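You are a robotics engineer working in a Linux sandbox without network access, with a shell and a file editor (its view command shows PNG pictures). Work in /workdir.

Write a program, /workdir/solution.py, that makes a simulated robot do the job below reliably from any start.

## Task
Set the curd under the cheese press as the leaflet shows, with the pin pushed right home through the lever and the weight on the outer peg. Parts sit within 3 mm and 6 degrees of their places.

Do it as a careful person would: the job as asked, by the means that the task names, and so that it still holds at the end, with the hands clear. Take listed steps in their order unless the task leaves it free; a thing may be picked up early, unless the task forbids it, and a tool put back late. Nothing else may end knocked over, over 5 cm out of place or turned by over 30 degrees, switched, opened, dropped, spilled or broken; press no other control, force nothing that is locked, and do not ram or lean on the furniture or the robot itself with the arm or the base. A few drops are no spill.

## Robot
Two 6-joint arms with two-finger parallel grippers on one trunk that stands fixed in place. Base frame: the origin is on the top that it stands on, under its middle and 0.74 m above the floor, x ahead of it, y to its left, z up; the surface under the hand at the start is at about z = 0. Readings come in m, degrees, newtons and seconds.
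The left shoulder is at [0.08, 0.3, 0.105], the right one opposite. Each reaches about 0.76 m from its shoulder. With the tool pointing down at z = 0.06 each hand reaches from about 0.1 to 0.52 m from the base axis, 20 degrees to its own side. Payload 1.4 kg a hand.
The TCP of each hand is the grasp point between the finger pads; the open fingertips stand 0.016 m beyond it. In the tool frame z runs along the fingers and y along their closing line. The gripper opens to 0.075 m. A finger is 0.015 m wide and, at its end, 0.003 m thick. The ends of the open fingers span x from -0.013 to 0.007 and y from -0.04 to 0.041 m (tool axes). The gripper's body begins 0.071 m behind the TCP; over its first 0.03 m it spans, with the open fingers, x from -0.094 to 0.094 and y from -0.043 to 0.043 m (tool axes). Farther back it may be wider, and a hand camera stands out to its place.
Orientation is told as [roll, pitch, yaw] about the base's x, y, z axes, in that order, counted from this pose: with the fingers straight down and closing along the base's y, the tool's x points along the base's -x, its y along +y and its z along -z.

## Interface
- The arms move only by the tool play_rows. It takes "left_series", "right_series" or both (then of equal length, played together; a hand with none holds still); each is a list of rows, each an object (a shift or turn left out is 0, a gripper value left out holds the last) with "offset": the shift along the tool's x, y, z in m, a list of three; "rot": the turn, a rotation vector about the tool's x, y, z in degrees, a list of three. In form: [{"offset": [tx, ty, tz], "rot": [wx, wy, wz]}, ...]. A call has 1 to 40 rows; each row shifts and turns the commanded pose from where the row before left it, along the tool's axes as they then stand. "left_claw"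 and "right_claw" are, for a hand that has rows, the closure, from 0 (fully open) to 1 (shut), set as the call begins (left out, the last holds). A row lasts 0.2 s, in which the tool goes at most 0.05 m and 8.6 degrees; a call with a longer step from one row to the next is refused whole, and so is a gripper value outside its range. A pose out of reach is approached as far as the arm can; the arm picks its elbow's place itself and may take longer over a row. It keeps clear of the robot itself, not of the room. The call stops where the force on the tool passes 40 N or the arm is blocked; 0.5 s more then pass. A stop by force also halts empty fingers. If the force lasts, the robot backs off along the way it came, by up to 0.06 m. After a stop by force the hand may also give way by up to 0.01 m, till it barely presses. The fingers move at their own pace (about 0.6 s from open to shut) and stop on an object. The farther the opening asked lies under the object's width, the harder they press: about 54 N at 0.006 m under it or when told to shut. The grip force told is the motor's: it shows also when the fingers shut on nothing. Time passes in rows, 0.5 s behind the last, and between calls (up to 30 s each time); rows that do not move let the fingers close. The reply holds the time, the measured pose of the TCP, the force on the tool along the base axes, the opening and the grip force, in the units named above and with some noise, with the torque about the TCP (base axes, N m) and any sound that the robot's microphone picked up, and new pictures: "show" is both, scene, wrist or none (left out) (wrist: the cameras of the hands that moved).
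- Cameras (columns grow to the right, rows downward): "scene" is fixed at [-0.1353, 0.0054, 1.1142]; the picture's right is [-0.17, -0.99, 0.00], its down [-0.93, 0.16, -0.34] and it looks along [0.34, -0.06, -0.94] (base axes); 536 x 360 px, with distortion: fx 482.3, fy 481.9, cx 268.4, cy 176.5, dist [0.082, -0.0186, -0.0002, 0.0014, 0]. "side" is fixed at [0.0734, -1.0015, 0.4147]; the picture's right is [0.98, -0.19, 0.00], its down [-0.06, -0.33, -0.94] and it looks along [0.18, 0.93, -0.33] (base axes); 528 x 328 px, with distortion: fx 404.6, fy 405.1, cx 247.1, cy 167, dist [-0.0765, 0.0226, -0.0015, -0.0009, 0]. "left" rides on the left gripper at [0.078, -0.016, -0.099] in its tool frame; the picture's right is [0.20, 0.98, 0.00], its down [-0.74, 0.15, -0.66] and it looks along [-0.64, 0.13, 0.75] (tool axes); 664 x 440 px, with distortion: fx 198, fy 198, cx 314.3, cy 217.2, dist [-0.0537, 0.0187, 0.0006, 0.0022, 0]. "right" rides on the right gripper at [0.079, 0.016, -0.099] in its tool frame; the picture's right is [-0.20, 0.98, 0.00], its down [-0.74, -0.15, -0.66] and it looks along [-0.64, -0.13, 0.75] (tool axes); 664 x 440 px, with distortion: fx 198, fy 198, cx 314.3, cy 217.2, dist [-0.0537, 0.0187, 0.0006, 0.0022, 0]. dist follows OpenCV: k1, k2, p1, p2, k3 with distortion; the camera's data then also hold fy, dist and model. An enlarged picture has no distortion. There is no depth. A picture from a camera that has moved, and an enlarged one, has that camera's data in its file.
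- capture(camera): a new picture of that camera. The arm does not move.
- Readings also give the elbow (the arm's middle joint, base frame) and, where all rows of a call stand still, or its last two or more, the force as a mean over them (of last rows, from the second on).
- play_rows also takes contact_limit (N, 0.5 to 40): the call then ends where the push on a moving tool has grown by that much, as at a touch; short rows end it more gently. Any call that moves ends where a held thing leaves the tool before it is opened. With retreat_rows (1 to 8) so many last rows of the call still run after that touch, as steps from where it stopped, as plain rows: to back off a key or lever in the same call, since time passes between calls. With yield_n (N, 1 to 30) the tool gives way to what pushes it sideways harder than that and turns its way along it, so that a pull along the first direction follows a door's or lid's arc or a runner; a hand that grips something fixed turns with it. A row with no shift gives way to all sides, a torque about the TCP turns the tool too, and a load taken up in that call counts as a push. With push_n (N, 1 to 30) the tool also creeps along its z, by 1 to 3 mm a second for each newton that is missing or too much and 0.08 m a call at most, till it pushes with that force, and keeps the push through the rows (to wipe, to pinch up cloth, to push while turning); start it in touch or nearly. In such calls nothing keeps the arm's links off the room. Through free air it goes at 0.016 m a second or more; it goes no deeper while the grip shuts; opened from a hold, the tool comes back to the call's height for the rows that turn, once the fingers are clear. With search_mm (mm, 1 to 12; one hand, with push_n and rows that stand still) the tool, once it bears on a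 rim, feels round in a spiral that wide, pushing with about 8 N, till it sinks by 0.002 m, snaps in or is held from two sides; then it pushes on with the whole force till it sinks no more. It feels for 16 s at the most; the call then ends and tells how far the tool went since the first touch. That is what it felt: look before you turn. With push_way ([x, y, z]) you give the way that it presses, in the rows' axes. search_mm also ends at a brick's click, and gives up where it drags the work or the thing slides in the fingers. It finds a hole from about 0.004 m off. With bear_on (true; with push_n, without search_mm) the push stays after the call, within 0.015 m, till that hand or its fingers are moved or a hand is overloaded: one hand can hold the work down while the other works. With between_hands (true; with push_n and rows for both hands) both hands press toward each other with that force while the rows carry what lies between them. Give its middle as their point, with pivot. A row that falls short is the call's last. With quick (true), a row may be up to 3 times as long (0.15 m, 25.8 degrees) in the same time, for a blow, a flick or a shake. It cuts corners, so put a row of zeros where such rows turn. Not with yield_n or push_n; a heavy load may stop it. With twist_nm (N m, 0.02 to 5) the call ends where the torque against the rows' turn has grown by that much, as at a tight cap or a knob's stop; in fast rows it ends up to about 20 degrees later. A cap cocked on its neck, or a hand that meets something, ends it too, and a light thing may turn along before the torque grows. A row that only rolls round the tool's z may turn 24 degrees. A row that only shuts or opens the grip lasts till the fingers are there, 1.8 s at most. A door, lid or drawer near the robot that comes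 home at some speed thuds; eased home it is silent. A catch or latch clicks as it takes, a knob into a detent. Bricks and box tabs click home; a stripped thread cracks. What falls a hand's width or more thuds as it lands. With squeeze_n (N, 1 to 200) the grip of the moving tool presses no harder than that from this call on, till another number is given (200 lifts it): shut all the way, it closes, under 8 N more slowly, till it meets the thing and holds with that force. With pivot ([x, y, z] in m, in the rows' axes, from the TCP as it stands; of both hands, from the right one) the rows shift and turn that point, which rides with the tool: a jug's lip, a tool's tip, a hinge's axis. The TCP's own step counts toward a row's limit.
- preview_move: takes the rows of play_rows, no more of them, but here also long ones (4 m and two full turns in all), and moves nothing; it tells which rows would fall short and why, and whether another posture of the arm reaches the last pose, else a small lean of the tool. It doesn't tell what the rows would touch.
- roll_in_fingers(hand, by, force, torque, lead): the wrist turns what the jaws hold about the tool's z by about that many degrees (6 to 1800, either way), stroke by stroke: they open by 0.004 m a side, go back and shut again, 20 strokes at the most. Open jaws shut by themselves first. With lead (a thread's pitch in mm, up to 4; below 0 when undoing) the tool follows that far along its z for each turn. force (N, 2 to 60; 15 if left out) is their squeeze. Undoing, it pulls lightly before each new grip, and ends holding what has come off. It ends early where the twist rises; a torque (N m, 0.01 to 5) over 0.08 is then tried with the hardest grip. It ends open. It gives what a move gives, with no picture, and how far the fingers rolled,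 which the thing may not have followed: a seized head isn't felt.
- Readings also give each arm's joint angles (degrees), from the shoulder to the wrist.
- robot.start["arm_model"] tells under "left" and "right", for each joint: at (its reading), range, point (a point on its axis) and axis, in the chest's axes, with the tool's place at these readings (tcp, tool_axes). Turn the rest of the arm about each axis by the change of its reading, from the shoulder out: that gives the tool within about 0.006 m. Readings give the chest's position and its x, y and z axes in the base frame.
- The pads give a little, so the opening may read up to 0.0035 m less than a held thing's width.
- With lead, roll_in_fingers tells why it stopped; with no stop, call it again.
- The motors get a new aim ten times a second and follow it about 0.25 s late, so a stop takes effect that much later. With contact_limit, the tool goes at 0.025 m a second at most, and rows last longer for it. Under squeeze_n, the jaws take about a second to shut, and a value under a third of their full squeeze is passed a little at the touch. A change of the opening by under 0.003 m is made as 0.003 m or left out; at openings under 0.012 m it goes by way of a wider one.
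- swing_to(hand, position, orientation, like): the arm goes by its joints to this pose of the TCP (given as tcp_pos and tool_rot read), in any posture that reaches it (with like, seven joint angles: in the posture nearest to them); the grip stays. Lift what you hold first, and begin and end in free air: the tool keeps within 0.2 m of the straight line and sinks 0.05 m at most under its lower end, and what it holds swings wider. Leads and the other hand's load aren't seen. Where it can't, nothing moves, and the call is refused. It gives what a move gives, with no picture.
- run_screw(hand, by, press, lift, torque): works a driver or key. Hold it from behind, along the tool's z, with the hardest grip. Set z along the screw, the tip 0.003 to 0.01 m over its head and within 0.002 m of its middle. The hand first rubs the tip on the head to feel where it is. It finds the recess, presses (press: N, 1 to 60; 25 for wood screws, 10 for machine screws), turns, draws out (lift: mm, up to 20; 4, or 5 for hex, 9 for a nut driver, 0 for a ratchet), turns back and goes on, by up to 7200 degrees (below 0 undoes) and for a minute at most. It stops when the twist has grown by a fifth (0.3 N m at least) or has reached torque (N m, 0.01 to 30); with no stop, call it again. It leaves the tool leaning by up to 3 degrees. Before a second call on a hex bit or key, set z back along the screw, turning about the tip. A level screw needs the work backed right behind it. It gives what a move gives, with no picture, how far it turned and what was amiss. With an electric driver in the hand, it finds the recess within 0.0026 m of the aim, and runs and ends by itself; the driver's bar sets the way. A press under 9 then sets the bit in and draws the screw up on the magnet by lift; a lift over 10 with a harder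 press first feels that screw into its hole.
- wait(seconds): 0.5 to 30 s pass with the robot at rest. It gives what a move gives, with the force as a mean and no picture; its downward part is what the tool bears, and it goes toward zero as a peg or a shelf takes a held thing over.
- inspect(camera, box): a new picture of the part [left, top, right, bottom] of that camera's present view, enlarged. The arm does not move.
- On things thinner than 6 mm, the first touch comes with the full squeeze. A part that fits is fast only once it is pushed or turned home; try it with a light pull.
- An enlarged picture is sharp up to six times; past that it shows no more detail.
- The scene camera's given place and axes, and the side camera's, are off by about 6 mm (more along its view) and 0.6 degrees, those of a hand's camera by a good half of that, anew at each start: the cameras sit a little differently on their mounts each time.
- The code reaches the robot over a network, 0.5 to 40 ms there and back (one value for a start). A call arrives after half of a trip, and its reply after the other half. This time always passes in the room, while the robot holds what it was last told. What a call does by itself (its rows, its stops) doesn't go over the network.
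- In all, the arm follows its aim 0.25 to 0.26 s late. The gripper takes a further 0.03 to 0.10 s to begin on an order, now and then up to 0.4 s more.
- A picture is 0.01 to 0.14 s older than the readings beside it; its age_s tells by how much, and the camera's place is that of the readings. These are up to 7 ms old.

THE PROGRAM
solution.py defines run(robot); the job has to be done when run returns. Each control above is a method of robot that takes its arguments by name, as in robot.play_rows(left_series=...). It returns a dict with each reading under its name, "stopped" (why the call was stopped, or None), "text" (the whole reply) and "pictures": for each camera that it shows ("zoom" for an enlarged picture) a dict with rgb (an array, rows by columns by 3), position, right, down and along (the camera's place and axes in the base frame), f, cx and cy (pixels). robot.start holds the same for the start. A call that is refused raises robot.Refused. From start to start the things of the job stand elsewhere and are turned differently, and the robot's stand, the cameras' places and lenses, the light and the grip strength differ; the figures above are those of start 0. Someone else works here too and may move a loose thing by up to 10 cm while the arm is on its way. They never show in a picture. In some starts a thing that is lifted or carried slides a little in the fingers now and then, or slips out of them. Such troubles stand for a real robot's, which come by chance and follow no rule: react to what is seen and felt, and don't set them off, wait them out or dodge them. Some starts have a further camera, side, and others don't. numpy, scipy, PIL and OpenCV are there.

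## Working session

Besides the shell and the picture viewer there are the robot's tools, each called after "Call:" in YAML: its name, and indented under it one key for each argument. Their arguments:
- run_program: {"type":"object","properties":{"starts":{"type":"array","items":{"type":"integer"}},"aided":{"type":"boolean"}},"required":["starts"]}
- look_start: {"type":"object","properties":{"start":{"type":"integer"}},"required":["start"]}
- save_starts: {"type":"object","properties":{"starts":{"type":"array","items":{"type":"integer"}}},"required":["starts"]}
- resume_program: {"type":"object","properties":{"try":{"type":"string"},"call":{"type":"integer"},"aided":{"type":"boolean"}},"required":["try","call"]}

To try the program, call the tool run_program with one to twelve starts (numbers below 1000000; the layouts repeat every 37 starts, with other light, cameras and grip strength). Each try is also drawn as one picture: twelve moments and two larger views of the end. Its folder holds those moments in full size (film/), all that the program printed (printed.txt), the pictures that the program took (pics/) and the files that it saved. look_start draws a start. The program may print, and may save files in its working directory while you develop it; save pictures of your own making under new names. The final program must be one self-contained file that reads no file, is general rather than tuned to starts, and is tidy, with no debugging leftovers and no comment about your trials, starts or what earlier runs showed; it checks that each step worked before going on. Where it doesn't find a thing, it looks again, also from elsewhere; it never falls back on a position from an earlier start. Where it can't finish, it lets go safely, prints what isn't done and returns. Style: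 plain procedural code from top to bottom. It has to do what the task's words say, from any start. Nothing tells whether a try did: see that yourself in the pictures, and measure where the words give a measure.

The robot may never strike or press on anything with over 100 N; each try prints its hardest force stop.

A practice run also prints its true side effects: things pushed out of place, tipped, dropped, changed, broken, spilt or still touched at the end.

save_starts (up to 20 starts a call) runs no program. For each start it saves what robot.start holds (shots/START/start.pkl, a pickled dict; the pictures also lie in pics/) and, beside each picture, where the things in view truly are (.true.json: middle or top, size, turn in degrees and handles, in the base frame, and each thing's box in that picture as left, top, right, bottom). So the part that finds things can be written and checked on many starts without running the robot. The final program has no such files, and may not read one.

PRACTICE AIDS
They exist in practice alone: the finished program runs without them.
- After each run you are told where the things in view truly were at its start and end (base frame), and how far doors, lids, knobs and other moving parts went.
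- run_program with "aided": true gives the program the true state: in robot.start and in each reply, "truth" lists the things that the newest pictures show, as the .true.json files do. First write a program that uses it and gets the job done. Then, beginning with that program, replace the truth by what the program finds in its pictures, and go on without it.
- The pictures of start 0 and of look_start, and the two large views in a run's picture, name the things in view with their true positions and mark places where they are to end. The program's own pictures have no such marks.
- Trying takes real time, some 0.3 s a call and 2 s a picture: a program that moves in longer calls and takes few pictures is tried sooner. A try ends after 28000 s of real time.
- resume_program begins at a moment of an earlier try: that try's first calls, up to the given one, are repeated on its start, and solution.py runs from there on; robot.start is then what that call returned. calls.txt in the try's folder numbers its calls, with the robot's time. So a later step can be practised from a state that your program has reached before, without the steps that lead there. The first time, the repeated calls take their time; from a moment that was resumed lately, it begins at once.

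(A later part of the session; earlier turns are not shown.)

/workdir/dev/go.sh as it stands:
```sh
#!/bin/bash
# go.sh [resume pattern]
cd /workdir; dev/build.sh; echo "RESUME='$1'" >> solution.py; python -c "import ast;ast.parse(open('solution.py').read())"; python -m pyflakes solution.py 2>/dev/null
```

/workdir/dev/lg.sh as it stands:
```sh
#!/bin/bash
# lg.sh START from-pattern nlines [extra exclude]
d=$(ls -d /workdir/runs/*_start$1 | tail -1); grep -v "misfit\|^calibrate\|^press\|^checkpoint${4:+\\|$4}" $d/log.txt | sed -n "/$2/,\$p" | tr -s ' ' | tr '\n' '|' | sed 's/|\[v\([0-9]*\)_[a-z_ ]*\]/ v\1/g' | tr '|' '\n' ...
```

```bash
cd /workdir; cat src/i_plan.py; cat src/y_debug.py
```

```text
# ---------------------------------------------------------------- the parts, and how to hold them

def hold(merit, width, point, depth, ways=np.eye(4)):
    """Grips (tool poses in a part's frame) that close on a point of it, so far up the fingers, with any lean. In mm."""
    pad = np.array([1.25 - depth / 2, 0, 16 - depth]) * MM
    grips = (shift(np.array(point) * MM) @ ways).reshape(-1, 1, 4, 4) @ turn(1, np.arange(0, 360, 10) * DEG) @ shift(-pad)
    return [(grip, width * MM, merit) for grip in grips.reshape(-1, 4, 4)]


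def part(host, seat, entry, squeeze, mass, *holds):
    """A part goes into its seat on the host over the last stretch (entry, in mm) of its way there."""
    return dict(host=host, seat=seat, entry=entry * MM, squeeze=squeeze, mass=mass, holds=[np.array(c) for c in zip(*sum(holds, []))])


BY_ENDS = turn(0, 90 * DEG)
EITHER_WAY = turn(2, np.radians([0, 180]))
PARTS = {
    "dish": part("press", shift(20 * MM * Z), 6, 30, 0.1, hold(0, 3.5, (0, 48.7, 15), 7), hold(0, 3.5, (0, -48.7, 15), 7)),
    "mould": part("dish", shift(3.7 * MM * Z), 19, 25, 0.1, hold(0, 60, (0, 0, 52), 12), hold(-0.15, 60, (0, 0, 59), 7),
                  hold(-1, 3.5, (0, 28.5, 61), 8), hold(-1, 3.5, (0, -28.5, 61), 8)),
    "curd": part("mould", np.eye(4), 70, 4, 0.1, hold(0, 50.4, (0, 0, 41), 6), hold(-2, 48, (0, 0, 24), 4, BY_ENDS)),
    "follower": part("mould", shift(48 * MM * Z), 22, 30, 0.03, hold(0, 24, (0, 0, 29), 7), hold(-0.1, 24, (0, 0, 31), 4),
                     hold(-1.5, 52, (0, 0, 7), 4)),
    "rod": part("follower", shift(22 * MM * Z), 14, 30, 0.08, hold(0, 24, (0, 0, 41), 8), hold(-0.1, 24, (0, 0, 41), 5),
                hold(-0.7, 18, (0, 0, 24), 5), hold(-2, 44, (0, 0, 22), 5, BY_ENDS)),
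    "lever": part("press", shift(HINGE), 30, 50, 0.1, *[hold(-abs(x - 105) / 100, 14, (x, 0, 0), 7, EITHER_WAY) for x in (60, 80, 100, 120)],
                  *[hold(-0.5, 22, (x, 0, 0), 5, BY_ENDS @ EITHER_WAY) for x in (45, 65, 120, 132)]),
    "pin": part("press", shift(HINGE - 19.5 * MM * Y) @ turn(0, -np.pi / 2), 47, 60, 0.03, hold(0, 20, (0, 0, -12), 7),
                hold(-0.1, 20, (0, 0, -12), 4), hold(-0.7, 8, (0, 0, 12), 4), hold(-2, 67, (0, 0, 13.6), 6, BY_ENDS)),
    "weight": part("lever", shift((PEGS[1], 0, 14 * MM)), 16, 60, 0.5, hold(0, 45, (0, 0, 26), 14), hold(-0.2, 45, (0, 0, 30), 9),
                   hold(-2, 45, (0, 0, 22.5), 12, BY_ENDS)),
}
SPINS = {name: turn(2, np.arange(0, 1 if name == "lever" else 360, 15) * DEG) for name in PARTS}
# Tool poses, in the pin's frame, at which the shut fingertips meet the back of its head.
PUSHES = shift(-20 * MM * Z) @ turn(1, span(60, 15) * DEG) @ shift(np.array([-1, 0, -16]) * MM)
HOVER = 12 * MM


def opening(width):
    return np.minimum(OPEN, width + 13 * MM)


def holding(arm):
    return 0.6 * arm["width"] < arm["gap"] < arm["width"] + 3.5 * MM


def swung(angle):
    """The tool turned about its closing line through the pads."""
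    return PADS @ turn(1, angle) @ inverse(PADS)


def held_grips(arm, swings=(0,)):
    return inverse(arm["grip"]) @ swung(swings), np.full(len(swings), arm["width"])


def seat_of(cell, name):
    return cell["things"][PARTS[name]["host"]] @ PARTS[name]["seat"]


def way_out(name, seat):
    """The direction in which a part leaves its seat."""
    return -seat[:3, 2] if name == "pin" else seat[:3, 2]


def seat_error(name, seat, frame):
    """How far a part stands out of its seat, how far it is beside it, and its tilt."""
    local = inverse(seat) @ frame
    tilt = np.linalg.norm(untwist(local)[3:]) if name == "lever" else np.arccos(min(local[2, 2], 1))
    return (frame[:3, 3] - seat[:3, 3]) @ way_out(name, seat), np.linalg.norm(local[:2, 3]), tilt


def rate_routes(cell, arm, name, routes, able, gaps):
    """How comfortable it is for the arm to pass through each route of tool poses (grips x spins); -inf if it cannot."""
    scores = np.full(able.shape, -np.inf)
    # A plan leaves some slack, which a part that sits otherwise in the fingers may use up.
    least_room, least_fingers, least_rest = (0, -1.5 * MM, 2 * MM) if arm["held"] else (4 * DEG, 0.8 * MM, 7 * MM)
    q = joints_for(arm, routes[able])
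    room = joint_room(arm, q).min(-1)
    reached = room > least_room
    able[able] = reached
    if able.any():
        q, room, tools = q[reached], room[reached], routes[able][:, 0]
        other = cell["arms"][HANDS[arm["hand"] == "left"]]
        solids = TRUNK + cell["walls"] + arm_solids(dict(other, q=LEANING_BACK[-1])) + thing_solids(cell, [name])
        frames = true_frames(arm, q.reshape(-1, 6))
        pairs = finger_pair(np.repeat(gaps[able.nonzero()[0]], q.shape[1]))
        own = np.minimum(own_clearance(frames, pairs), own_clearance(frames, PALM_BALLS)) + 8 * MM
        rest = np.min([link_clearance(frames, solids), ball_clearance(frames[-1], PALM_BALLS, solids), own], axis=0)
        fingers, rest = [values.reshape(len(q), -1).min(1) for values in (ball_clearance(frames[-1], pairs, solids, 0.01), rest)]
        ease = np.minimum(room / (15 * DEG), 1) + np.minimum(fingers / (5 * MM), 1) + np.minimum(rest / 0.025, 1)
        strain = abs(q[:, 0, 4:] * (0.15, 0.08)).sum(1) + 0.3 * abs(np.arccos(-tools[:, 2, 2].clip(-1, 1)) - 20 * DEG)
        strain += 3 * (np.linalg.norm(tools[:, :3, 3] - SHOULDER[arm["hand"]], axis=1) - 0.42).clip(0)
        for shunned, reach, cost in arm["shunned"]:
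            strain += np.where(miss(tools, shunned) < reach, cost, 0)
        scores[able] = np.where((fingers > least_fingers) & (rest > least_rest), ease - strain, -np.inf)
    return scores


def on_table_ratings(cell, arm, name, frame, grips, widths):
    """Ratings for taking a part from this pose or setting it down there, and the routes from there outward."""
    tools = frame @ SPINS[name] @ grips[:, None]
    routes = np.stack([tools, shift(0.04 * Z) @ tools, tools @ shift(-0.02 * Z), tools @ shift(-0.06 * Z)], 2)
    slant = abs(tools[..., 2, 1])
    return rate_routes(cell, arm, name, routes, (tools[..., 2, 2] < -0.2) & (slant < 0.55), opening(widths)) - 1.5 * slant, routes


def held_back(name, grips):
    """How far above its seat the curd is let go, as the fingers do not fit into the mould."""
    if name != "curd":
        return np.zeros(len(grips))
    return PARTS[name]["entry"] + 4 * MM - carry(grips, FINGER_BALLS[:, :3])[..., 2].min(1)


def seat_ratings(cell, arm, name, grips, widths):
    """Ratings for putting a part into its seat, and the routes from there outward."""
    seat, entry, short = seat_of(cell, name), PARTS[name]["entry"], held_back(name, grips)
    tools, out = seat @ SPINS[name] @ grips[:, None], way_out(name, seat)
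    lowest = shift((short[:, None, None] + (3 * MM if name == "pin" else 0)) * out) @ tools
    hover = shift(out * (entry + HOVER)) @ tools
    routes = np.stack([lowest, lowest @ shift(-0.02 * Z), lowest @ shift(-0.045 * Z), shift(0.022 * Z) @ hover, hover], 2)
    able = (tools[..., 2, 2] < 0.3) & (short < 0.75 * entry)[:, None]
    ratings = rate_routes(cell, arm, name, routes, able, opening(widths))
    if name == "pin":  # seen end on, the camera cannot tell how it points
        ratings -= 6 * (abs(unit(carry(grips, [MOUNT[arm["hand"]][:3, 3]]))[..., 2]) - 0.75).clip(0)
    return ratings, routes


def usable_holds(name):
    """The grips in which only the fingers' pads meet the part, with their widths and merits."""
    grips, widths, merits = PARTS[name]["holds"]
    solids, lifted = placed(BODIES[name]["solids"], shift(Z)), shift(Z) @ grips
    free = np.min([ball_clearance(lifted @ shift(-back * Z), balls, solids)
                   for back in (0, 0.02) for balls in (PALM_BALLS, finger_pair(opening(widths)))], axis=0) > 1.5 * MM
    near_lens = 0.06 - ball_clearance(lifted, PALM_BALLS[-2:] * (1, 1, 1, 0), solids)
    return grips[free], widths[free], (merits - 25 * near_lens)[free]


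def best_agreed(cell, arm, ratings, routes):
    """The index of the best-rated route to which the robot agrees, or None. It becomes the arm's aim."""
    ratings = ratings.copy()
    stand_up(cell, arm)
    for _ in range(40):
        best = np.unravel_index(ratings.argmax(), ratings.shape)
        if ratings[best] == -np.inf:
            break
        arm["aim"] = routes[best][0]
        if robot_agrees(cell, arm, routes[best][0]) and robot_agrees(cell, arm, routes[best][-1]):
            say("plan", arm["hand"], round(ratings[best], 2), best[0], np.degrees(joints_for(arm, arm["aim"])).round(), "vetoes", _)  #dbg
            return best
        arm["shunned"].append((arm["aim"], 16 * MM, np.inf))
        ratings[miss(routes[:, :, 0], arm["aim"]) < 16 * MM] = -np.inf
    return None


def plan_take(cell, arm, name, spot, nearby):
    """The best route for taking a part in order to put it into its seat, or down at a spot, and the part's width there."""
    grips, widths, merits = usable_holds(name)
    taking, routes = on_table_ratings(cell, arm, name, cell["things"][name], grips, widths)
    putting, _ = seat_ratings(cell, arm, name, grips, widths) if spot is None else on_table_ratings(cell, arm, name, spot, grips, widths)
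    ratings = taking + (putting.max(1) + merits)[:, None]
    if nearby:
        ratings -= np.minimum(30 * miss(routes[:, :, 0], arm["aim"]), 0.7) + 0.3 * (widths != arm["width"])[:, None]
    best = best_agreed(cell, arm, ratings, routes)
    if best is None:
        raise Trouble(f"the {name} cannot be taken as planned")
    return routes[best], widths[best[0]]


def free_spots(cell, name, lies, near):
    """Poses on the table in which a part would lie well clear of everything, roughly in order of their distance from a point."""
    places = cell["dice"].uniform((0.1, -0.45, 0), (0.5, 0.45, 0), (900, 3))
    places = places[np.argsort(np.linalg.norm(places - near, axis=1) + cell["dice"].uniform(0, 0.25, len(places)))]
    frames = shift(places) @ np.array(lies)[cell["dice"].integers(len(lies), size=len(places))]
    skin = carry(frames, BODIES[name]["skin"][::3])
    solids = TRUNK + BASES + cell["walls"] + thing_solids(cell, [name])
    return frames[np.min([distance_to(solid, skin).min(1) for solid in solids], axis=0) > 0.025]


def steady_lies(name):
    return USUAL_LIES[name] if name == "pin" else lying(name, spins=ANY_WAY if name == "lever" else [0])


def side_lies(name, frame):
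    """Lies on its side, for a part that is not the right way up."""
    return lying(name, turn(1, (83 if name == "rod" else 90) * DEG), spins=ANY_WAY) if frame[2, 2] < 0.7 and name != "lever" else []


def choose_move(cell, name, later):
    """The arm that is to take a part, and a spot to set it down at if it is better taken from there to its seat.

    Later is the cell as it will be at the part's turn.
    """
    grips, widths, merits = usable_holds(name)
    arms, frame, seat = ready_arms(cell), cell["things"][name], seat_of(later, name)[:3, 3]

    def taking(state, at):
        return np.array([on_table_ratings(state, arm, name, at, grips, widths)[0].max(1) for arm in arms])

    seating = np.array([seat_ratings(later, arm, name, grips, widths)[0].max(1) for arm in arms]) + merits
    now = taking(cell, frame)
    direct = ((now if later is cell else taking(later, frame)) + seating).max(1)
    best = direct.max() + 1.5 + cell["relays"], arms[(direct - [0.3 * parked(arm) for arm in arms]).argmax()], None
    for lies, count, cost in ((steady_lies(name), 60, 0), (side_lies(name, frame), 30, 2)):
        if lies and best[0] < 5 - cost and now.max() > -np.inf:
            for tried, spot in enumerate(free_spots(later, name, lies, (frame[:3, 3] + seat) / 2)[:count]):
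                there = taking(later, spot)
                first, second = (now + there + merits).max(1), (there + seating).max()
                rating = min(first.max() + 0.5, max(second, -5 - 10 * np.linalg.norm(spot[:3, 3] - seat))) - cost
                if rating > best[0]:
                    best = rating, arms[first.argmax()], spot
                if best[0] > 5.5 - 0.04 * tried:
                    break
    say("choose", name, direct.round(2), round(best[0], 2), best[1]["hand"], None if best[2] is None else np.round(untwist(best[2]) * UNITS))  #dbg
    return (None, None) if best[0] == -np.inf else best[1:]


import pickle, time  #dbg
UNITS = np.array([1e3] * 3 + [1 / DEG] * 3)  #dbg
SNAPS = [0]  #dbg
np.set_printoptions(suppress=True, linewidth=200)  #dbg
def say(*a):  #dbg
    with open("log.txt", "a") as f: print(*a, file=f)  #dbg
def snap(tag, view, things, **more):  #dbg
    SNAPS[0] += 1  #dbg
    pickle.dump(dict({k: view[k] for k in ("rgb", "f", "centre", "at", "hiders")}, ref=view["log"].mean((0, 1)), tone=view["tone"].mean((0, 1)), things=dict(things), **more), open(f"v{SNAPS[0]:03d}_{tag}.pkl", "wb"))  #dbg
    say(f"[v{SNAPS[0]:03d}_{tag}]")  #dbg
import glob  #dbg
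class Counted:  #dbg
    def __init__(s, r, n=0): s.r = r; s.n = n; s.start = r.start; s.Refused = r.Refused  #dbg
    def __getattr__(s, k):  #dbg
        def f(**a):  #dbg
            out = getattr(s.r, k)(**a); s.n += 1  #dbg
            if k == "preview_move": return out  #dbg
            t = [l for l in out["text"].split("\n") if not l.startswith(("left_", "right_", "chest", "t:", "left joints", "right joints")) and "cx and cy" not in l]  #dbg
            if t and "changed by as much" not in t[0]: say("TEXT", s.n + 2, k, t)  #dbg
            return out  #dbg
        return f  #dbg
def checkpoint(cell, tag):  #dbg
    n = cell["robot"].n + 2  #dbg
    pickle.dump(dict({k: v for k, v in cell.items() if k != "robot"}, start=cell["robot"].start, n=n - 2), open(f"cp{n:03d}_{tag}.pkl", "wb")); say("checkpoint", n, tag)  #dbg
def resume(robot):  #dbg
    cell = pickle.load(open(glob.glob("/workdir/runs/" + RESUME)[0], "rb"))  #dbg
    cell["robot"] = Counted(robot, cell.pop("n")); cell["robot"].start = cell.pop("start"); note_readings(cell, robot.start)  #dbg
    return cell  #dbg
```

```bash
cd /workdir; cat src/j_steps.py; cat dev/build.sh
```

```text
# ---------------------------------------------------------------- the steps

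def approach(cell, arm, name, spot):
    """Bring the open hand close over a part, looking at it on the way. Gives the tool pose for taking it."""
    set_fingers(cell, arm, min(arm["gap"], opening(PARTS[name]["holds"][1][0])))
    if name == "lever":
        for posture in viewpoints(cell, arm, name, cell["things"][name]):
            travel(cell, arm, posture)
            if look_again(cell, arm, name):
                break
    for looks in range(8):
        there = looks > 0 and look_again(cell, arm, name)
        route, arm["width"] = plan_take(cell, arm, name, spot, looks > 0)
        close = route[0] @ shift(-0.035 * Z)
        if there and miss(tool_pose(arm), close) < 10 * MM:
            set_fingers(cell, arm, opening(arm["width"]))
            settle(cell, arm, close, 0.8 * MM)
            return route[0]
        if there and miss(tool_pose(arm), route[-1]) < 20 * MM:
            set_fingers(cell, arm, opening(arm["width"]))
            settle(cell, arm, close, 2 * MM)
        else:
            travel(cell, arm, joints_for(arm, route[-1]))
            set_fingers(cell, arm, opening(arm["width"]))
    raise Trouble(f"the {name} is never where it is expected")


def take(cell, arm, name, spot):
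    make_way(cell, arm)
    checkpoint(cell, name)  #dbg
    tool = approach(cell, arm, name, spot)
    if feel_to(cell, arm, tool, 14, 0.005) < 4 * MM:
        set_fingers(cell, arm, 0, PARTS[name]["squeeze"])
    say("closed", name, arm["gap"], np.round(gap_between(tool_pose(arm), tool) * UNITS, 1))  #dbg
    if not holding(arm):
        set_fingers(cell, arm, opening(arm["width"]))
        withdraw(cell, arm)
        raise Trouble(f"the fingers did not close on the {name} as they should")
    grip = inverse(tool_pose(arm)) @ cell["things"].pop(name)
    grip[1, 3] = (inverse(tool) @ tool_pose(arm) @ grip)[1, 3]
    arm.update(held=name, grip=grip, load=PARTS[name]["mass"])
    expect_free(cell, glide(cell, arm, shift(0.04 * Z) @ tool, 0.008))
    check_grip(cell, arm)


def check_grip(cell, arm):
    if not measure_grip(cell, arm):
        raise Trouble(f"the {arm['held']} is not in the fingers as it should be")


def least_turn(name, frame, grip, tool):
    """The tool pose that gives a part this pose, but for its spin, with the least turn from the given one."""
    tools = frame @ turn(2, np.arange(0, 0.1 if name == "lever" else 360, 0.25) * DEG) @ grip
    return tools[(tools[:, :3, :3] * tool[:3, :3]).sum((1, 2)).argmax()]


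def has_shifted(arm, grip):
    return miss(inverse(arm["grip"]), inverse(grip)) > 12 * MM


def let_go(cell, arm):
    cell["things"][arm["held"]] = tool_pose(arm) @ arm["grip"]
    set_fingers(cell, arm, opening(arm["width"]))
    arm.update(held=None, load=0)
    withdraw(cell, arm)


def carry_to_spot(cell, arm, wanted):
    """Bring the held part over the wanted spot if that can be, else over the best other one.

    Gives that spot, and the angle by which the table will have to swing the part in the fingers.
    """
    name, frame = arm["held"], tool_pose(arm) @ arm["grip"]
    options = [] if wanted is None else [(3, wanted)]
    for bonus, lies in ((0, steady_lies(name)), (-2, side_lies(name, frame))):
        options += [(bonus, spot) for spot in free_spots(cell, name, lies, frame[:3, 3])[:40]] if lies else []
    swings = span(30, 15) * DEG
    rated = [on_table_ratings(cell, arm, name, spot, *held_grips(arm, swings)) for _, spot in options]
    ratings, routes = [np.concatenate(column) for column in zip(*rated)]
    bonuses = np.concatenate([bonus - 2 * np.linalg.norm(spot[:3, 3] - frame[:3, 3]) - 12 * abs(swings) for bonus, spot in options])
    best = best_agreed(cell, arm, ratings + bonuses[:, None], routes)
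    if best is None:
        raise Trouble(f"there is no place to put the {name} down")
    travel(cell, arm, joints_for(arm, above_table(arm, arm["aim"], 0.035)))
    return options[best[0] // len(swings)][1], swings[best[0] % len(swings)]


def above_table(arm, tool, height):
    return shift((height - carry(tool @ arm["grip"], BODIES[arm["held"]]["skin"])[:, 2].min()) * Z) @ tool


def set_down(cell, arm, spot):
    for _ in range(3):
        grip = arm["grip"]
        spot, swing = carry_to_spot(cell, arm, spot)
        measure_grip(cell, arm)
        if not has_shifted(arm, grip):
            break
    tool = least_turn(arm["held"], spot, inverse(arm["grip"]) @ swung(swing), arm["aim"])
    settle(cell, arm, above_table(arm, tool, 0.012), 1.5 * MM)
    feel_to(cell, arm, shift(-0.5 * MM * Z) @ tool, 8)
    arm["grip"] = swung(-swing) @ arm["grip"]
    let_go(cell, arm)
    cell["relays"] += 1


def carry_to_seat(cell, arm, name):
    """Bring the held part before its seat, making sure on the way that it has not shifted in the fingers."""
    for _ in range(4):
        ratings, routes = seat_ratings(cell, arm, name, *held_grips(arm))
        grip, best = arm["grip"], best_agreed(cell, arm, ratings, routes)
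        if best is None:
            break
        travel(cell, arm, joints_for(arm, routes[best][-2]))
        check_grip(cell, arm)
        if not has_shifted(arm, grip):
            seat = seat_of(cell, name)
            hover = shift(way_out(name, seat) * (PARTS[name]["entry"] + HOVER)) @ seat
            return expect_free(cell, glide(cell, arm, least_turn(name, hover, inverse(arm["grip"]), arm["aim"])))
    raise Trouble(f"the {name} cannot be put in as it is held")


def slide_in(cell, arm, name, seat, aside):
    """Line the held part up with its seat and slide it in, watching it in the fingers. Tells if it got there; if not, it is drawn back."""
    entry, out = PARTS[name]["entry"], way_out(name, seat)
    tool, short = least_turn(name, seat, inverse(arm["grip"]), arm["aim"]), held_back(name, inverse(arm["grip"])[None])[0]
    sight = seat[:3, 3] + entry * out - (tool_pose(arm) @ camera_mount(arm))[:3, 3]
    tool = shift(aside * (seat[:3, 1] if name == "lever" else unit(sight - out * (sight @ out)))) @ tool
    # The lever comes down clear of the fork's back wall, and goes up to that wall at the bottom.
    clear = 4 * MM * seat[:3, 0] * (name == "lever")
    settle(cell, arm, shift(out * (entry + 4 * MM) + clear) @ tool, 0.5 * MM)
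    inside = False
    try:
        for stop in [entry - 11 * MM, short] if name in ("lever", "pin") else [short]:
            if name == "lever" and stop == short:
                feel_to(cell, arm, shift(3 * MM * out + clear) @ tool, 12)
                glide(cell, arm, shift(3 * MM * out) @ tool, 0.002, contact_limit=12)
            feel_to(cell, arm, shift(out * stop + clear * (stop != short)) @ tool, 20 if name == "pin" else 12)
            measure_grip(cell, arm)
            height, beside, tilt = seat_error(name, seat, tool_pose(arm) @ arm["grip"])
            say("inside", name, np.round([(height - stop) * 1000, beside * 1000, tilt / DEG], 1))  #dbg
            inside = height - stop < (9 * MM if name in ("curd", "pin") and stop == short else 4.5 * MM) and beside < 8 * MM and tilt < 8 * DEG
            if not inside:
                break
    finally:
        if not inside:
            glide(cell, arm, shift(out * (entry + HOVER) + clear) @ tool, 0.008)
    return inside


def put_in(cell, arm, name):
    """Carry the held part to its seat, line it up by sight, slide it in and let go."""
    carry_to_seat(cell, arm, name)
    grip = arm["grip"]
    for aside in (0, 0, 0, 2.5, -2.5, 5, -5):
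        seat = sight_host(cell, arm, PARTS[name]["host"]) @ PARTS[name]["seat"]
        check_grip(cell, arm)
        if has_shifted(arm, grip):
            carry_to_seat(cell, arm, name)
            grip = arm["grip"]
        elif slide_in(cell, arm, name, seat, aside * MM):
            return let_go(cell, arm)
    cell["upset"] = True
    raise Trouble(f"the {name} does not go in")


def push_pin(cell, arm, force):
    """Push the pin's head up to the post with the shut fingertips."""
    seat = seat_of(cell, "pin")
    out, tools = way_out("pin", seat), seat @ SPINS["pin"] @ PUSHES[:, None]
    back = seat_error("pin", seat, cell["things"]["pin"])[0] + 0.02
    routes = np.stack([shift(out * step) @ tools for step in (-0.005, back / 2, back)], 2)
    ratings = rate_routes(cell, arm, "pin", routes, tools[..., 2, 2] < 0.3, np.zeros(len(tools))) - 3 * miss(tools, tool_pose(arm))
    set_fingers(cell, arm, 0)
    best = best_agreed(cell, arm, ratings, routes)
    if best is None:
        raise Trouble("the pin's head is out of reach")
    travel(cell, arm, joints_for(arm, routes[best][-1]))
    tool = press_offset(cell, arm)[0] @ tools[best]
    settle(cell, arm, shift(out * (back - 0.008)) @ tool, MM)
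    stopped = glide(cell, arm, shift(-0.018 * out) @ tool, 0.002, contact_limit=force)
    say("push", np.round(gap_between(tool_pose(arm), tool) * UNITS, 1), arm["force"], stopped and stopped[:90])  #dbg
    glide(cell, arm, shift(out * 0.03) @ tool, 0.008)
    cell["things"]["pin"] = seat


def is_seated(cell, arm, name):
    """Look whether a part sits in its place."""
    sight_placed(cell, arm, name)
    if name not in cell["things"]:
        return False
    height, beside, tilt = seat_error(name, seat_of(cell, name), cell["things"][name])
    say("seated", name, np.round([height * 1000, beside * 1000, tilt / DEG], 1))  #dbg
    highest = height + tilt * (0 if name in ("curd", "pin") else min(BODIES[name]["size"], 0.05))
    return height > -8 * MM and highest < {"pin": 1.5, "curd": 5}.get(name, 3.5) * MM and beside < 4 * MM and tilt < 8 * DEG


def review(cell, arm):
    """Look at the topmost fitted part, from a second side if need be; while it is amiss, take it off the list."""
    while cell["fitted"]:
        name = cell["fitted"][-1]
        seat = seat_of(cell, name)
        for posture in viewpoints(cell, arm, name, seat):
            travel(cell, arm, posture)
            if is_seated(cell, arm, name):
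                return
        cell["fitted"].pop()
        cell["lost at"] = seat[:3, 3] * (1, 1, 0)


def pin_in_hole(cell):
    height, beside, tilt = seat_error("pin", seat_of(cell, "pin"), cell["things"]["pin"])
    return height < 0.04 and beside < 6 * MM and tilt < 12 * DEG


def clear_for_lever(cell):
    """Move the pin or the weight aside if the fitted lever would be in the way of taking it. Tells if one was moved."""
    later = dict(cell, things=dict(cell["things"], lever=seat_of(cell, "lever")),
                 walls=cell["walls"] + placed(BODIES["lever"]["solids"], cell["things"]["lever"]))
    for name in ("pin", "weight"):
        if name in cell["things"] and cell["relays"] < 3:
            arm, spot = choose_move(cell, name, later)
            if spot is not None:
                take(cell, arm, name, spot)
                set_down(cell, arm, spot)
                return True
    return False


def next_step(cell):
    """Bring the next part to its seat, or a part to where it can be better taken from."""
    name = list(PARTS)[len(cell["fitted"])]
    say("=====", name)  #dbg
    if name not in cell["things"]:
        survey(cell)
    if name not in cell["things"]:
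        look_around(cell, name)
    if name == "lever" and clear_for_lever(cell):
        return
    if name == "pin" and pin_in_hole(cell):
        arm = min(ready_arms(cell), key=parked)
        push_pin(cell, arm, 35)
    else:
        arm, spot = choose_move(cell, name, cell)
        if arm is None:
            cell["lost at"] = cell["things"].pop(name)[:3, 3] * (1, 1, 0)
            look_around(cell, name)
            raise Trouble(f"the {name} cannot be taken as it lies")
        take(cell, arm, name, spot)
        if spot is not None:
            return set_down(cell, arm, spot)
        put_in(cell, arm, name)
        if name == "pin":
            push_pin(cell, arm, 20)
    cell["fitted"].append(name)
    cell["upset"] = True
    review(cell, arm)
    cell["upset"] = False
    if name not in cell["fitted"]:
        raise Trouble(f"the {name} does not sit right")
    cell["relays"] = 0


def recover(cell):
    """After a trouble: empty the hands, and check the press if something may have been disturbed."""
    for arm in cell["arms"].values():
        name = arm["held"]
        if name:
            set_fingers(cell, arm, 0, PARTS[name]["squeeze"])
        if name and holding(arm):
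            set_down(cell, arm, None)
        elif name:
            arm.update(held=None, load=0)
            cell.update({"upset": True, "lost at": tool_pose(arm)[:3, 3] * (1, 1, 0)})
            cell["empty"].pop(name, None)
            is_next = name == list(PARTS)[len(cell["fitted"])]
            if is_next and np.linalg.norm((tool_pose(arm) @ arm["grip"] - seat_of(cell, name))[:3, 3]) < PARTS[name]["entry"] + 0.05:
                cell["fitted"].append(name)
    if cell["upset"] and ready_arms(cell):
        arm = min(ready_arms(cell), key=parked)
        make_way(cell, arm)
        review(cell, arm)
    cell["upset"] = False


def set_up(robot):
    arms = {hand: dict(hand=hand, errors=USUAL_ERRORS, calibrated=False, sightings=[], tones=[], held=None, load=0, aim=None, shunned=[])
            for hand in HANDS}
    cell = {"robot": robot, "arms": arms, "scene": camera_pose(robot.start["pictures"]["scene"]), "dice": np.random.default_rng(0),
            "things": {}, "walls": [], "fitted": [], "empty": {}, "lost at": 0.3 * X, "relays": 0, "upset": False}
    note_readings(cell, robot.start)
    for arm in arms.values():
        play_joints(cell, arm, [lift_toward_ready(arm["q"], 1), READY])
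    return cell


def get_bearings(cell):
    """Find the things and calibrate the arms, as far as that is not yet done."""
    if "press" not in cell["things"]:
        survey(cell)
    for arm in reversed(cell["arms"].values()):
        if not arm["sightings"]:
            make_way(cell, arm)
            calibrate(cell, arm)


def note_trouble(cell, trouble):
    """Tell of a trouble, and make the poses that led to it less attractive."""
    say("TROUBLE", trouble)  #dbg
    print("Trouble:", trouble)
    for arm in cell["arms"].values():
        if arm["aim"] is not None:
            arm["shunned"].append((arm["aim"], 25 * MM, 0.7))
        arm["aim"] = None


def finish(cell):
    """Let go of whatever is still held, as low as it goes, and take the hands clear."""
    for arm in cell["arms"].values():
        try:
            if arm["held"]:
                feel_to(cell, arm, shift(-tool_pose(arm)[2, 3] * Z) @ tool_pose(arm), 8)
                let_go(cell, arm)
            park(cell, arm)
        except (Trouble, cell["robot"].Refused) as trouble:
            note_trouble(cell, trouble)


def run(robot):
    cell = set_up(robot) if not RESUME else resume(robot)
    cell["robot"] = Counted(robot) if not RESUME else cell["robot"]  #dbg
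    for _ in range(40):
        try:
            recover(cell)
            get_bearings(cell)
            if len(cell["fitted"]) == len(PARTS):
                break
            next_step(cell)
        except (Trouble, robot.Refused) as trouble:
            note_trouble(cell, trouble)
    finish(cell)
    say("END", cell["fitted"])  #dbg
    missing = [name for name in PARTS if name not in cell["fitted"]]
    print("Not done: " + ", ".join(missing) if missing else "The curd is under the press.")


#!/bin/bash
# build.sh [extra dev file ...]
cd /workdir; cat src/[a-y]_*.py "$@" > solution.py
```

```bash
cd /workdir; dev/go.sh; tail -3 solution.py
```

```text
    cell["robot"] = Counted(robot, cell.pop("n")); cell["robot"].start = cell.pop("start"); note_readings(cell, robot.start)  #dbg
    return cell  #dbg
RESUME=''
```

Call:
run_program:
  starts: [1,6,11,15]

```text
start 1: the program ran to its end; ended at 478 s after 389 calls; force stops 0; side effects: none; picture: runs/020_start1/film.png
truly, at the start (base frame, m): whey dish middle [0.131, 0.133, 0.011], turned 6.0 degrees; cheese mould middle [0.154, -0.115, 0.035], turned -61.0 degrees; cheese curd middle [0.209, 0.368, 0.029], turned -110.0 degrees; wooden follower middle [0.158, -0.308, 0.018], turned 152.0 degrees; push rod middle [0.172, -0.003, 0.022], turned 17.0 degrees; press lever middle [0.461, -0.301, 0.035], turned -83.0 degrees; pivot pin middle [0.327, -0.314, 0.01], turned -24.0 degrees; iron weight middle [0.359, -0.448, 0.023], turned 143.0 degrees; lever rest middle [0.461, -0.304, 0.007], turned -83.0 degrees; pin rest middle [0.35, -0.225, 0.014], turned -90.0 degrees; rod rest middle [0.255, -0.315, 0.01], turned -90.0 degrees; curd slate middle [0.262, 0.363, 0.004],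 turned -90.0 degrees; ripening cheese middle [0.65, -0.365, 0.034], turned -90.0 degrees; ripening cheese middle [0.65, -0.44, 0.034], turned -90.0 degrees; ripening slats middle [0.65, -0.44, 0.007], turned -90.0 degrees; leaflet middle [0.612, 0.062, 0.133], turned -87.0 degrees
truly, at the end (base frame, m): whey dish middle [0.3, 0.016, 0.031], turned 4.0 degrees; cheese mould middle [0.3, 0.016, 0.059], turned 103.0 degrees; cheese curd middle [0.301, 0.015, 0.048], turned 92.0 degrees; wooden follower middle [0.301, 0.015, 0.09], turned 166.0 degrees; push rod middle [0.301, 0.014, 0.116], turned -13.0 degrees; press lever middle [0.3, -0.003, 0.158], turned -90.0 degrees; pivot pin middle [0.293, 0.105, 0.15], turned -90.0 degrees; iron weight middle [0.3, -0.106, 0.182], turned -143.0 degrees
The curd is under the press.

start 6: the program ran to its end; ended at 565 s after 463 calls; force stops 0; side effects: none; picture: runs/020_start6/film.png
truly, at the start (base frame, m): whey dish middle [0.449, 0.037, 0.011], turned -89.0 degrees; cheese mould middle [0.13, 0.085, 0.035], turned 124.0 degrees; cheese curd middle [0.357, 0.29, 0.031], turned -113.0 degrees; wooden follower middle [0.128, -0.117, 0.018], turned 20.0 degrees; push rod middle [0.498, -0.229, 0.022], turned 50.0 degrees; press lever middle [0.426, -0.384, 0.035], turned -87.0 degrees; pivot pin middle [0.271, -0.228, 0.01], turned 117.0 degrees; iron weight middle [0.258, -0.461, 0.023], turned -45.0 degrees; curd slate middle [0.377, 0.308, 0.004], turned -119.0 degrees; pin rest middle [0.35, -0.275, 0.014], turned -90.0 degrees; lever rest middle [0.442, -0.398, 0.007], turned -83.0 degrees; rod rest middle [0.255, -0.365, 0.01], turned -90.0 degrees; ripening cheese middle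 [0.65, -0.415, 0.034], turned -90.0 degrees; ripening cheese middle [0.65, -0.49, 0.034], turned -90.0 degrees; ripening slats middle [0.65, -0.49, 0.007], turned -90.0 degrees; leaflet middle [0.643, 0.052, 0.133], turned -88.0 degrees
truly, at the end (base frame, m): whey dish middle [0.299, -0.035, 0.031], turned -60.0 degrees; cheese mould middle [0.299, -0.034, 0.059], turned 109.0 degrees; cheese curd middle [0.299, -0.035, 0.048], turned -159.0 degrees; wooden follower middle [0.3, -0.034, 0.09], turned 61.0 degrees; push rod middle [0.299, -0.034, 0.116], turned 79.0 degrees; press lever middle [0.301, -0.053, 0.158], turned -90.0 degrees; pivot pin middle [0.292, 0.055, 0.15], turned -90.0 degrees; iron weight middle [0.301, -0.156, 0.182], turned 44.0 degrees
Trouble: the pin does not sit right
Trouble: the pin does not sit right
The curd is under the press.

start 11: the program ran to its end; ended at 1176 s after 645 calls; force stops 0; side effects: none; picture: runs/020_start11/film.png
truly, at the start (base frame, m): whey dish middle [0.43, 0.085, 0.011], turned 9.0 degrees; cheese mould middle [0.162, 0.027, 0.035], turned 35.0 degrees; cheese curd middle [0.222, 0.285, 0.028], turned -64.0 degrees; wooden follower middle [0.434, -0.155, 0.018], turned -39.0 degrees; push rod middle [0.221, -0.348, 0.022], turned -127.0 degrees; press lever middle [0.476, -0.415, 0.035], turned -87.0 degrees; pivot pin middle [0.283, -0.252, 0.01], turned -93.0 degrees; iron weight middle [0.335, -0.438, 0.023], turned -47.0 degrees; pin rest middle [0.35, -0.325, 0.014], turned -90.0 degrees; lever rest middle [0.476, -0.417, 0.007], turned -87.0 degrees; curd slate middle [0.262, 0.24, 0.004], turned -109.0 degrees; rod rest middle [0.255, -0.415, 0.01],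 turned -90.0 degrees; ripening cheese middle [0.65, -0.465, 0.034], turned -90.0 degrees; leaflet middle [0.629, -0.034, 0.133], turned -90.0 degrees; ripening cheese middle [0.65, -0.54, 0.034], turned -90.0 degrees; ripening slats middle [0.65, -0.54, 0.007], turned -90.0 degrees
truly, at the end (base frame, m): whey dish middle [0.299, -0.085, 0.031], turned -23.0 degrees; cheese mould middle [0.299, -0.085, 0.059], turned 34.0 degrees; cheese curd middle [0.301, -0.084, 0.048], turned -123.0 degrees; wooden follower middle [0.298, -0.085, 0.09], turned -9.0 degrees; push rod middle [0.297, -0.085, 0.116], turned -23.0 degrees; press lever middle [0.3, -0.104, 0.158], turned -90.0 degrees; pivot pin middle [0.283, -0.252, 0.01], turned -93.0 degrees; iron weight middle [0.335, -0.438, 0.023], turned -47.0 degrees
Trouble: the curd cannot be taken as planned
Trouble: the pin cannot be taken as planned
Trouble: the pin cannot be taken as it lies
Trouble: the pin cannot be taken as it lies
Trouble: the pin cannot be taken as it lies
Trouble: the pin cannot be taken as it lies
Trouble: the pin cannot be taken as it lies
Trouble: the pin cannot be taken as it lies
Trouble: the pin cannot be taken as it lies
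Trouble: the pin cannot be taken as it lies
Trouble: the pin cannot be taken as it lies
Trouble: the pin cannot be taken as it lies
Trouble: the pin cannot be taken as it lies
Trouble: the pin cannot be taken as it lies
Trouble: the pin cannot be taken as it lies
Trouble: the pin is nowhere to be seen
Trouble: the pin cannot be taken as it lies
Trouble: the pin cannot be taken as it lies
Trouble: the left arm does not lean over
Trouble: the pin cannot be taken as it lies
Trouble: the left arm does not lean over
Trouble: the pin cannot be taken as it lies
Trouble: the pin cannot be taken as it lies
Trouble: the pin cannot be taken as it lies
Trouble: the pin cannot be taken as it lies
Trouble: the pin cannot be taken as it lies
Trouble: the pin cannot be taken as planned
Trouble: the pin cannot be taken as it lies
Trouble: the pin cannot be taken as it lies
Trouble: the pin cannot be taken as it lies
Trouble: the pin cannot be taken as it lies
Trouble: the pin cannot be taken as it lies
Trouble: the pin cannot be taken as it lies
Not done: pin, weight

start 15: the program ran to its end; ended at 1480 s after 1120 calls; force stops 0; side effects: none; picture: runs/020_start15/film.png
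truly, at the start (base frame, m): whey dish middle [0.418, 0.399, 0.011], turned -133.0 degrees; cheese mould middle [0.169, 0.511, 0.035], turned -71.0 degrees; cheese curd middle [0.051, 0.512, 0.024], turned 111.0 degrees; wooden follower middle [0.436, 0.215, 0.018], turned 76.0 degrees; push rod middle [0.182, 0.014, 0.022], turned -48.0 degrees; press lever middle [0.52, 0.013, 0.021], turned -76.0 degrees; pivot pin middle [0.419, 0.017, 0.01], turned -157.0 degrees; iron weight middle [0.352, -0.053, 0.023], turned -111.0 degrees; leaflet middle [0.618, 0.415, 0.133], turned -91.0 degrees; pin rest middle [0.35, 0.075, 0.014], turned -90.0 degrees; ripening cheese middle [0.65, -0.215, 0.034], turned -90.0 degrees; ripening cheese middle [0.65, -0.14, 0.034], turned -90.0 degrees; ripening slats middle [0.65, -0.14, 0.007], turned -90.0 degrees; lever rest middle [0.445, 0.0, 0.007], turned -90.0 degrees; rod rest middle [0.255, -0.015, 0.01], turned -90.0 degrees; ripening cheese middle [0.65, -0.065, 0.034], turned -90.0 degrees
truly, at the end (base frame, m): whey dish middle [0.3, 0.315, 0.031], turned -151.0 degrees; cheese mould middle [0.3, 0.316, 0.059], turned 18.0 degrees; cheese curd middle [0.301, 0.316, 0.048], turned 65.0 degrees; wooden follower middle [0.301, 0.316, 0.09], turned 120.0 degrees; push rod middle [0.3, 0.316, 0.116], turned 27.0 degrees; press lever middle [0.427, 0.299, 0.021], turned -80.0 degrees; pivot pin middle [0.419, 0.017, 0.01], turned -157.0 degrees; iron weight middle [0.352, -0.053, 0.023], turned -111.0 degrees
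Trouble: the lever cannot be taken as planned
Trouble: the lever cannot be taken as it lies
Trouble: the lever cannot be taken as planned
Trouble: the lever cannot be taken as it lies
Trouble: the lever cannot be taken as planned
Trouble: the lever cannot be taken as it lies
Trouble: the left arm has no free way
Trouble: the left arm has no free way
Not done: lever, pin, weight
```

```bash
cd /workdir; dev/lg.sh 11 "===== lever" 70 "settle\|feel"; echo; dev/lg.sh 15 "===== lever" 90 "settle\|feel"
```

```text
===== lever
choose pin [-inf -inf] 3.08 right [ 435. -257. 10. 0. 90. 0.]
plan right 2.58 107 [ 2. -5. 135. 51. -1. 93.] vetoes 0
look pin 0.69 [-1.1 -1.6 0.6 0.3 5.7 -1.8] [ 281.1 -254.2 9. ] v071
TROUBLE the pin cannot be taken as planned
===== lever
choose pin [-inf -inf] -inf left None
choose weight [-inf 5.87] 7.37 right None
choose lever [-inf -inf] 4.73 right [ 228. -325. 11. -0. -0. -120.]
look lever 0.75 [ 1.8 -3. -3.7 -2.3 0.9 -1.9] [ 473. -417.4 32.7] v072
plan right 5.34 102 [ -1. 36. 85. 59. 21. -94.] vetoes 0
look lever 0.79 [-3.5 0.7 2. 1.2 -0.7 2.2] [ 473.3 -416.8 32.5] v073
plan right 5.27 102 [ -1. 34. 88. 56. 20. -96.] vetoes 0
look lever 0.86 [ 0.2 -0.6 -1.6 -0.3 0.5 -0.3] [ 473.1 -417.4 31.4] v074
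plan right 5.3 102 [ -1. 34. 87. 57. 20. -96.] vetoes 0
closed lever 0.0137 [ 1.8 0.5 1.1 -0.2 -0.1 -0. ] v075
grip lever 0.76 0.76 [-0.2 -0.5 -0.2 -0. 0.7 0.3] 0.0137
plan right 4.87 2 [ -9. -13. 147. 53. 17. -71.] vetoes 0 v076 v077
grip lever 0.73 0.75 [-0.2 -0.2 0.3 -0. -0.1 -0. ] 0.0137
===== lever
choose pin [-inf -inf] -inf left None
choose weight [-inf 5.87] 8.37 right None
choose lever [-inf 4.82] 7.32 right None
look lever 0.83 [ 0.4 0.1 -1.1 -0.6 0.6 -0.4] [ 172.9 -419. 20.6] v078
plan right 4.89 87 [-70. -3. 138. 57. -14. 47.] vetoes 0
look lever 0.82 [-1.7 2.8 -1.4 -0.2 0.6 0.7] [ 172.5 -416.9 20. ] v079
plan right 4.66 87 [-69. -3. 138. 57. -14. 47.] vetoes 0
look lever 0.68 [ 0.5 1.2 -1.4 -0.7 -0.3 0.4] [ 173.7 -415.9 19.5] v080
plan right 4.61 87 [-69. -4. 139. 56. -14. 47.] vetoes 0
closed lever 0.0137 [-0.6 -1.5 -0.2 0. -0.2 0.3] v081 v082
grip lever 0.59 0.61 [ 0.2 -1. -0.2 -0.2 0.9 0.2] 0.0137
plan right 2.04 0 [ 25. -3. 106. 70. -18. 114.] vetoes 0 v083 v084
grip lever 0.57 0.58 [-0.2 -0. -0.2 -0.3 0.1 -0.1] 0.0137 v085 v086 v087
grip lever 0.59 0.63 [ 0.1 -0. -0. -0.1 0.2 -0. ] 0.0137 v088 v089
grip lever 0.55 0.56 [-0.5 -0. 0.4 -0.1 -0. -0.2] 0.0137
inside lever [-1.1 4.3 0.4] v090 v091
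grip lever 0.54 0.53 [-1. 0.1 0.2 -0.3 0.7 -0.3] 0.0137
inside lever [1.6 1.1 0.9] v092
placed lever [0.7 0.81 0.99] [ 1.5 -0.5 -0. -0.2 0.7 -0. ] v093
seated lever [-0. 1.6 0.7]
===== pin
choose pin [-inf -inf] -inf left None
search near pin 0.68 v094
TROUBLE the pin cannot be taken as it lies
===== pin
choose pin [-inf -inf] -inf left None
search near pin 0.91 v095
TROUBLE the pin cannot be taken as it lies
===== pin
choose pin [-inf -inf] -inf left None
search near pin 0.77 v096
TROUBLE the pin cannot be taken as it lies
===== pin
choose pin [-inf -inf] -inf left None
search near pin 0.72 v097
TROUBLE the pin cannot be taken as it lies
===== pin
choose pin [-inf -inf] -inf left None
search near pin 0.59 v098
TROUBLE the pin cannot be taken as it lies
===== pin
choose pin [-inf -inf] -inf left None
search near pin 0.75 v099
TROUBLE the pin cannot be taken as it lies
===== pin
choose pin [-inf -inf] -inf left None
search near pin 0.8 v100
TROUBLE the pin cannot be taken as it lies
===== pin
choose pin [-inf -inf] -inf left None

===== lever
choose pin [4.53 -inf] 6.03 left None
choose weight [5.74 4.59] 7.24 left None
choose lever [-inf -inf] -6.76 left [407. 412. 11. 0. 0. 80.]
look lever 0.7 [ 9. 1.4 -17.4 -0. 0. -1.7] [518.9 14.5 18.7] v069
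TROUBLE the lever cannot be taken as planned
===== lever
choose pin [4.53 -inf] 6.03 left None
choose weight [5.74 4.59] 7.24 left None
choose lever [-inf -inf] -inf left None
search near lever 0.55 v070
TROUBLE the lever cannot be taken as it lies
===== lever
choose pin [4.53 -inf] 6.03 left None
choose weight [5.74 4.59] 7.24 left None
choose lever [-inf -inf] -6.79 left [187. 418. 11. 0. 0. 120.]
look lever 0.52 [ 13.6 -11.7 -8.6 0.4 -0.2 -0.3] [511.2 15.8 23.9] v071
search near lever 0.62 v072
look lever 0.73 [ 3. 1.7 -2.8 -1.1 -0.3 -0.5] [520.1 16.1 18.6] v073
TROUBLE the lever cannot be taken as planned
===== lever
choose pin [4.53 -inf] 6.03 left None
choose weight [5.74 4.59] 7.24 left None
choose lever [-inf -inf] -inf left None
search near lever 0.58 v074
TROUBLE the lever cannot be taken as it lies
===== lever
choose pin [4.53 -inf] 6.03 left None
choose weight [5.74 4.59] 7.24 left None
choose lever [-inf -inf] -6.85 left [410. 355. 11. 0. 0. 80.]
look lever 0.5 [ 15.2 -13. -20.1 -3.1 1.7 -3.1] [522.4 19.7 17.9] v075
search near lever 0.58 v076
look lever 0.73 [ 0.6 2.3 -1.1 -0.6 -0. 0.2] [522.2 16.6 19. ] v077
TROUBLE the lever cannot be taken as planned
===== lever
choose pin [4.53 -inf] 6.03 left None
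choose weight [5.74 4.59] 7.24 left None
choose lever [-inf -inf] -inf left None
search near lever 0.2 v078
search near lever 0 v079
search near lever 0.67 v080
TROUBLE the lever cannot be taken as it lies
===== lever
choose pin [4.53 -inf] 6.03 left None
choose weight [5.74 4.59] 7.24 left None
choose lever [-inf -inf] -6.75 left [405. 418. 11. 0. 0. 100.]
look lever 0.74 [ 1.8 2.8 -1. -1.2 0.4 -0.4] [521.1 15.8 19.5] v081
plan left 3.49 49 [-28. 54. 48. 62. 16. 50.] vetoes 0
look lever 0.64 [-1.8 -2.8 1.7 0.5 0.1 0.3] [519.9 13.1 20.2] v082
plan left 3.49 49 [-29. 55. 47. 63. 15. 49.] vetoes 0
look lever 0.76 [-0.3 -0.2 -0.1 0.2 0. 0. ] [519.7 12.9 19.8] v083
plan left 3.49 49 [-29. 55. 47. 63. 15. 49.] vetoes 0
closed lever 0.0135 [ 0.1 -0.4 1.4 0.2 -0.2 -0. ] v084 v085
grip lever 0.74 0.75 [ 0.3 -0.2 -0.3 0. -0.3 -0.1] 0.0135
plan left 3.96 2 [ 28. 24. 100. 49. -19. -68.] vetoes 0 v086 v087
grip lever 0.74 0.72 [ 0.1 -0.1 0.4 -0.2 0.1 0.1] 0.0135
===== lever
choose pin [4.53 -inf] 7.03 left None
choose weight [5.74 4.59] 8.24 left None
choose lever [-inf -inf] -6.79 left [ 194. 366. 11. -0. -0. -100.]
look lever 0.75 [ 1.7 -1.4 -1. 0.5 0.6 0.6] [386.7 522.5 19.8] v088
plan left 4.13 117 [ 44. 40. 76. 68. 7. -53.] vetoes 0
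look lever 0.66 [-0.7 -0.3 1.6 -0.5 -1.6 -0.7] [387.1 522.5 20. ] v089
plan left 4.09 117 [ 45. 40. 77. 67. 8. -52.] vetoes 0
look lever 0.65 [-0.2 0.6 -2.1 1. -0.5 0. ] [386.8 522.9 19.5] v090
plan left 4.14 117 [ 45. 39. 78. 65. 8. -52.] vetoes 0
closed lever 0.0135 [-0.7 1.7 -0.3 0.4 0.3 -0.1] v091
grip lever 0.79 0.79 [-0.7 0.3 1. 0.2 1.9 -0.1] 0.0135
plan left 4.76 2 [-51. -20. 147. 58. -7. 51.] vetoes 0 v092 v093
grip lever 0.73 0.75 [-0.3 -0.3 -0.9 -0.3 0.2 -0.1] 0.0135
===== lever
choose pin [4.53 -inf] 8.03 left None
choose weight [5.74 4.59] 9.24 left None
choose lever [-inf -inf] -6.76 left [401. 441. 11. 0. 0. -80.]
look lever 0.74 [ 0.3 0.2 -1.9 -0.8 1.1 0.2] [176.7 262. 19.5] v094
plan left 4.56 117 [-52. -18. 146. 58. -7. 51.] vetoes 0
look lever 0.74 [ 1.4 0.7 -4.2 -1.5 -0.3 -0.7] [176.8 263.2 17.9] v095
plan left 4.11 117 [-51. -20. 147. 57. -7. 53.] vetoes 0
look lever 0.76 [-0.7 0.3 0.5 0.5 0.3 0.6] [177.2 263.2 17.5] v096
plan left 4.09 117 [-51. -19. 147. 57. -7. 52.] vetoes 0
closed lever 0.0135 [ 0.6 -1.5 -1.3 -0.4 0.2 -0.1] v097
grip lever 0.77 0.77 [-1.3 0.2 -1. 0.2 2.3 -0.1] 0.0135
plan left 5.27 2 [-7. 26. 98. 56. -8. 76.] vetoes 0 v098
grip lever 0.78 0.78 [-0.1 -0.1 0.1 0.1 0.5 -0.1] 0.0135
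===== lever
choose lever [-inf -inf] -6.74 left [403. 390. 11. 0. 0. -80.]
look lever 0.77 [ 3.2 0.9 -4.1 -2.3 -0.3 -1.4] [419.9 338.3 20.1] v099
plan left 5.26 116 [ -2. 23. 100. 55. 1. 82.] vetoes 0
look lever 0.7 [-2.2 0.6 -0.8 0.6 0.7 1.1] [419.9 339.1 17.9] v100
plan left 4.67 116 [-2. 24. 99. 56. 0. 81.] vetoes 0
```

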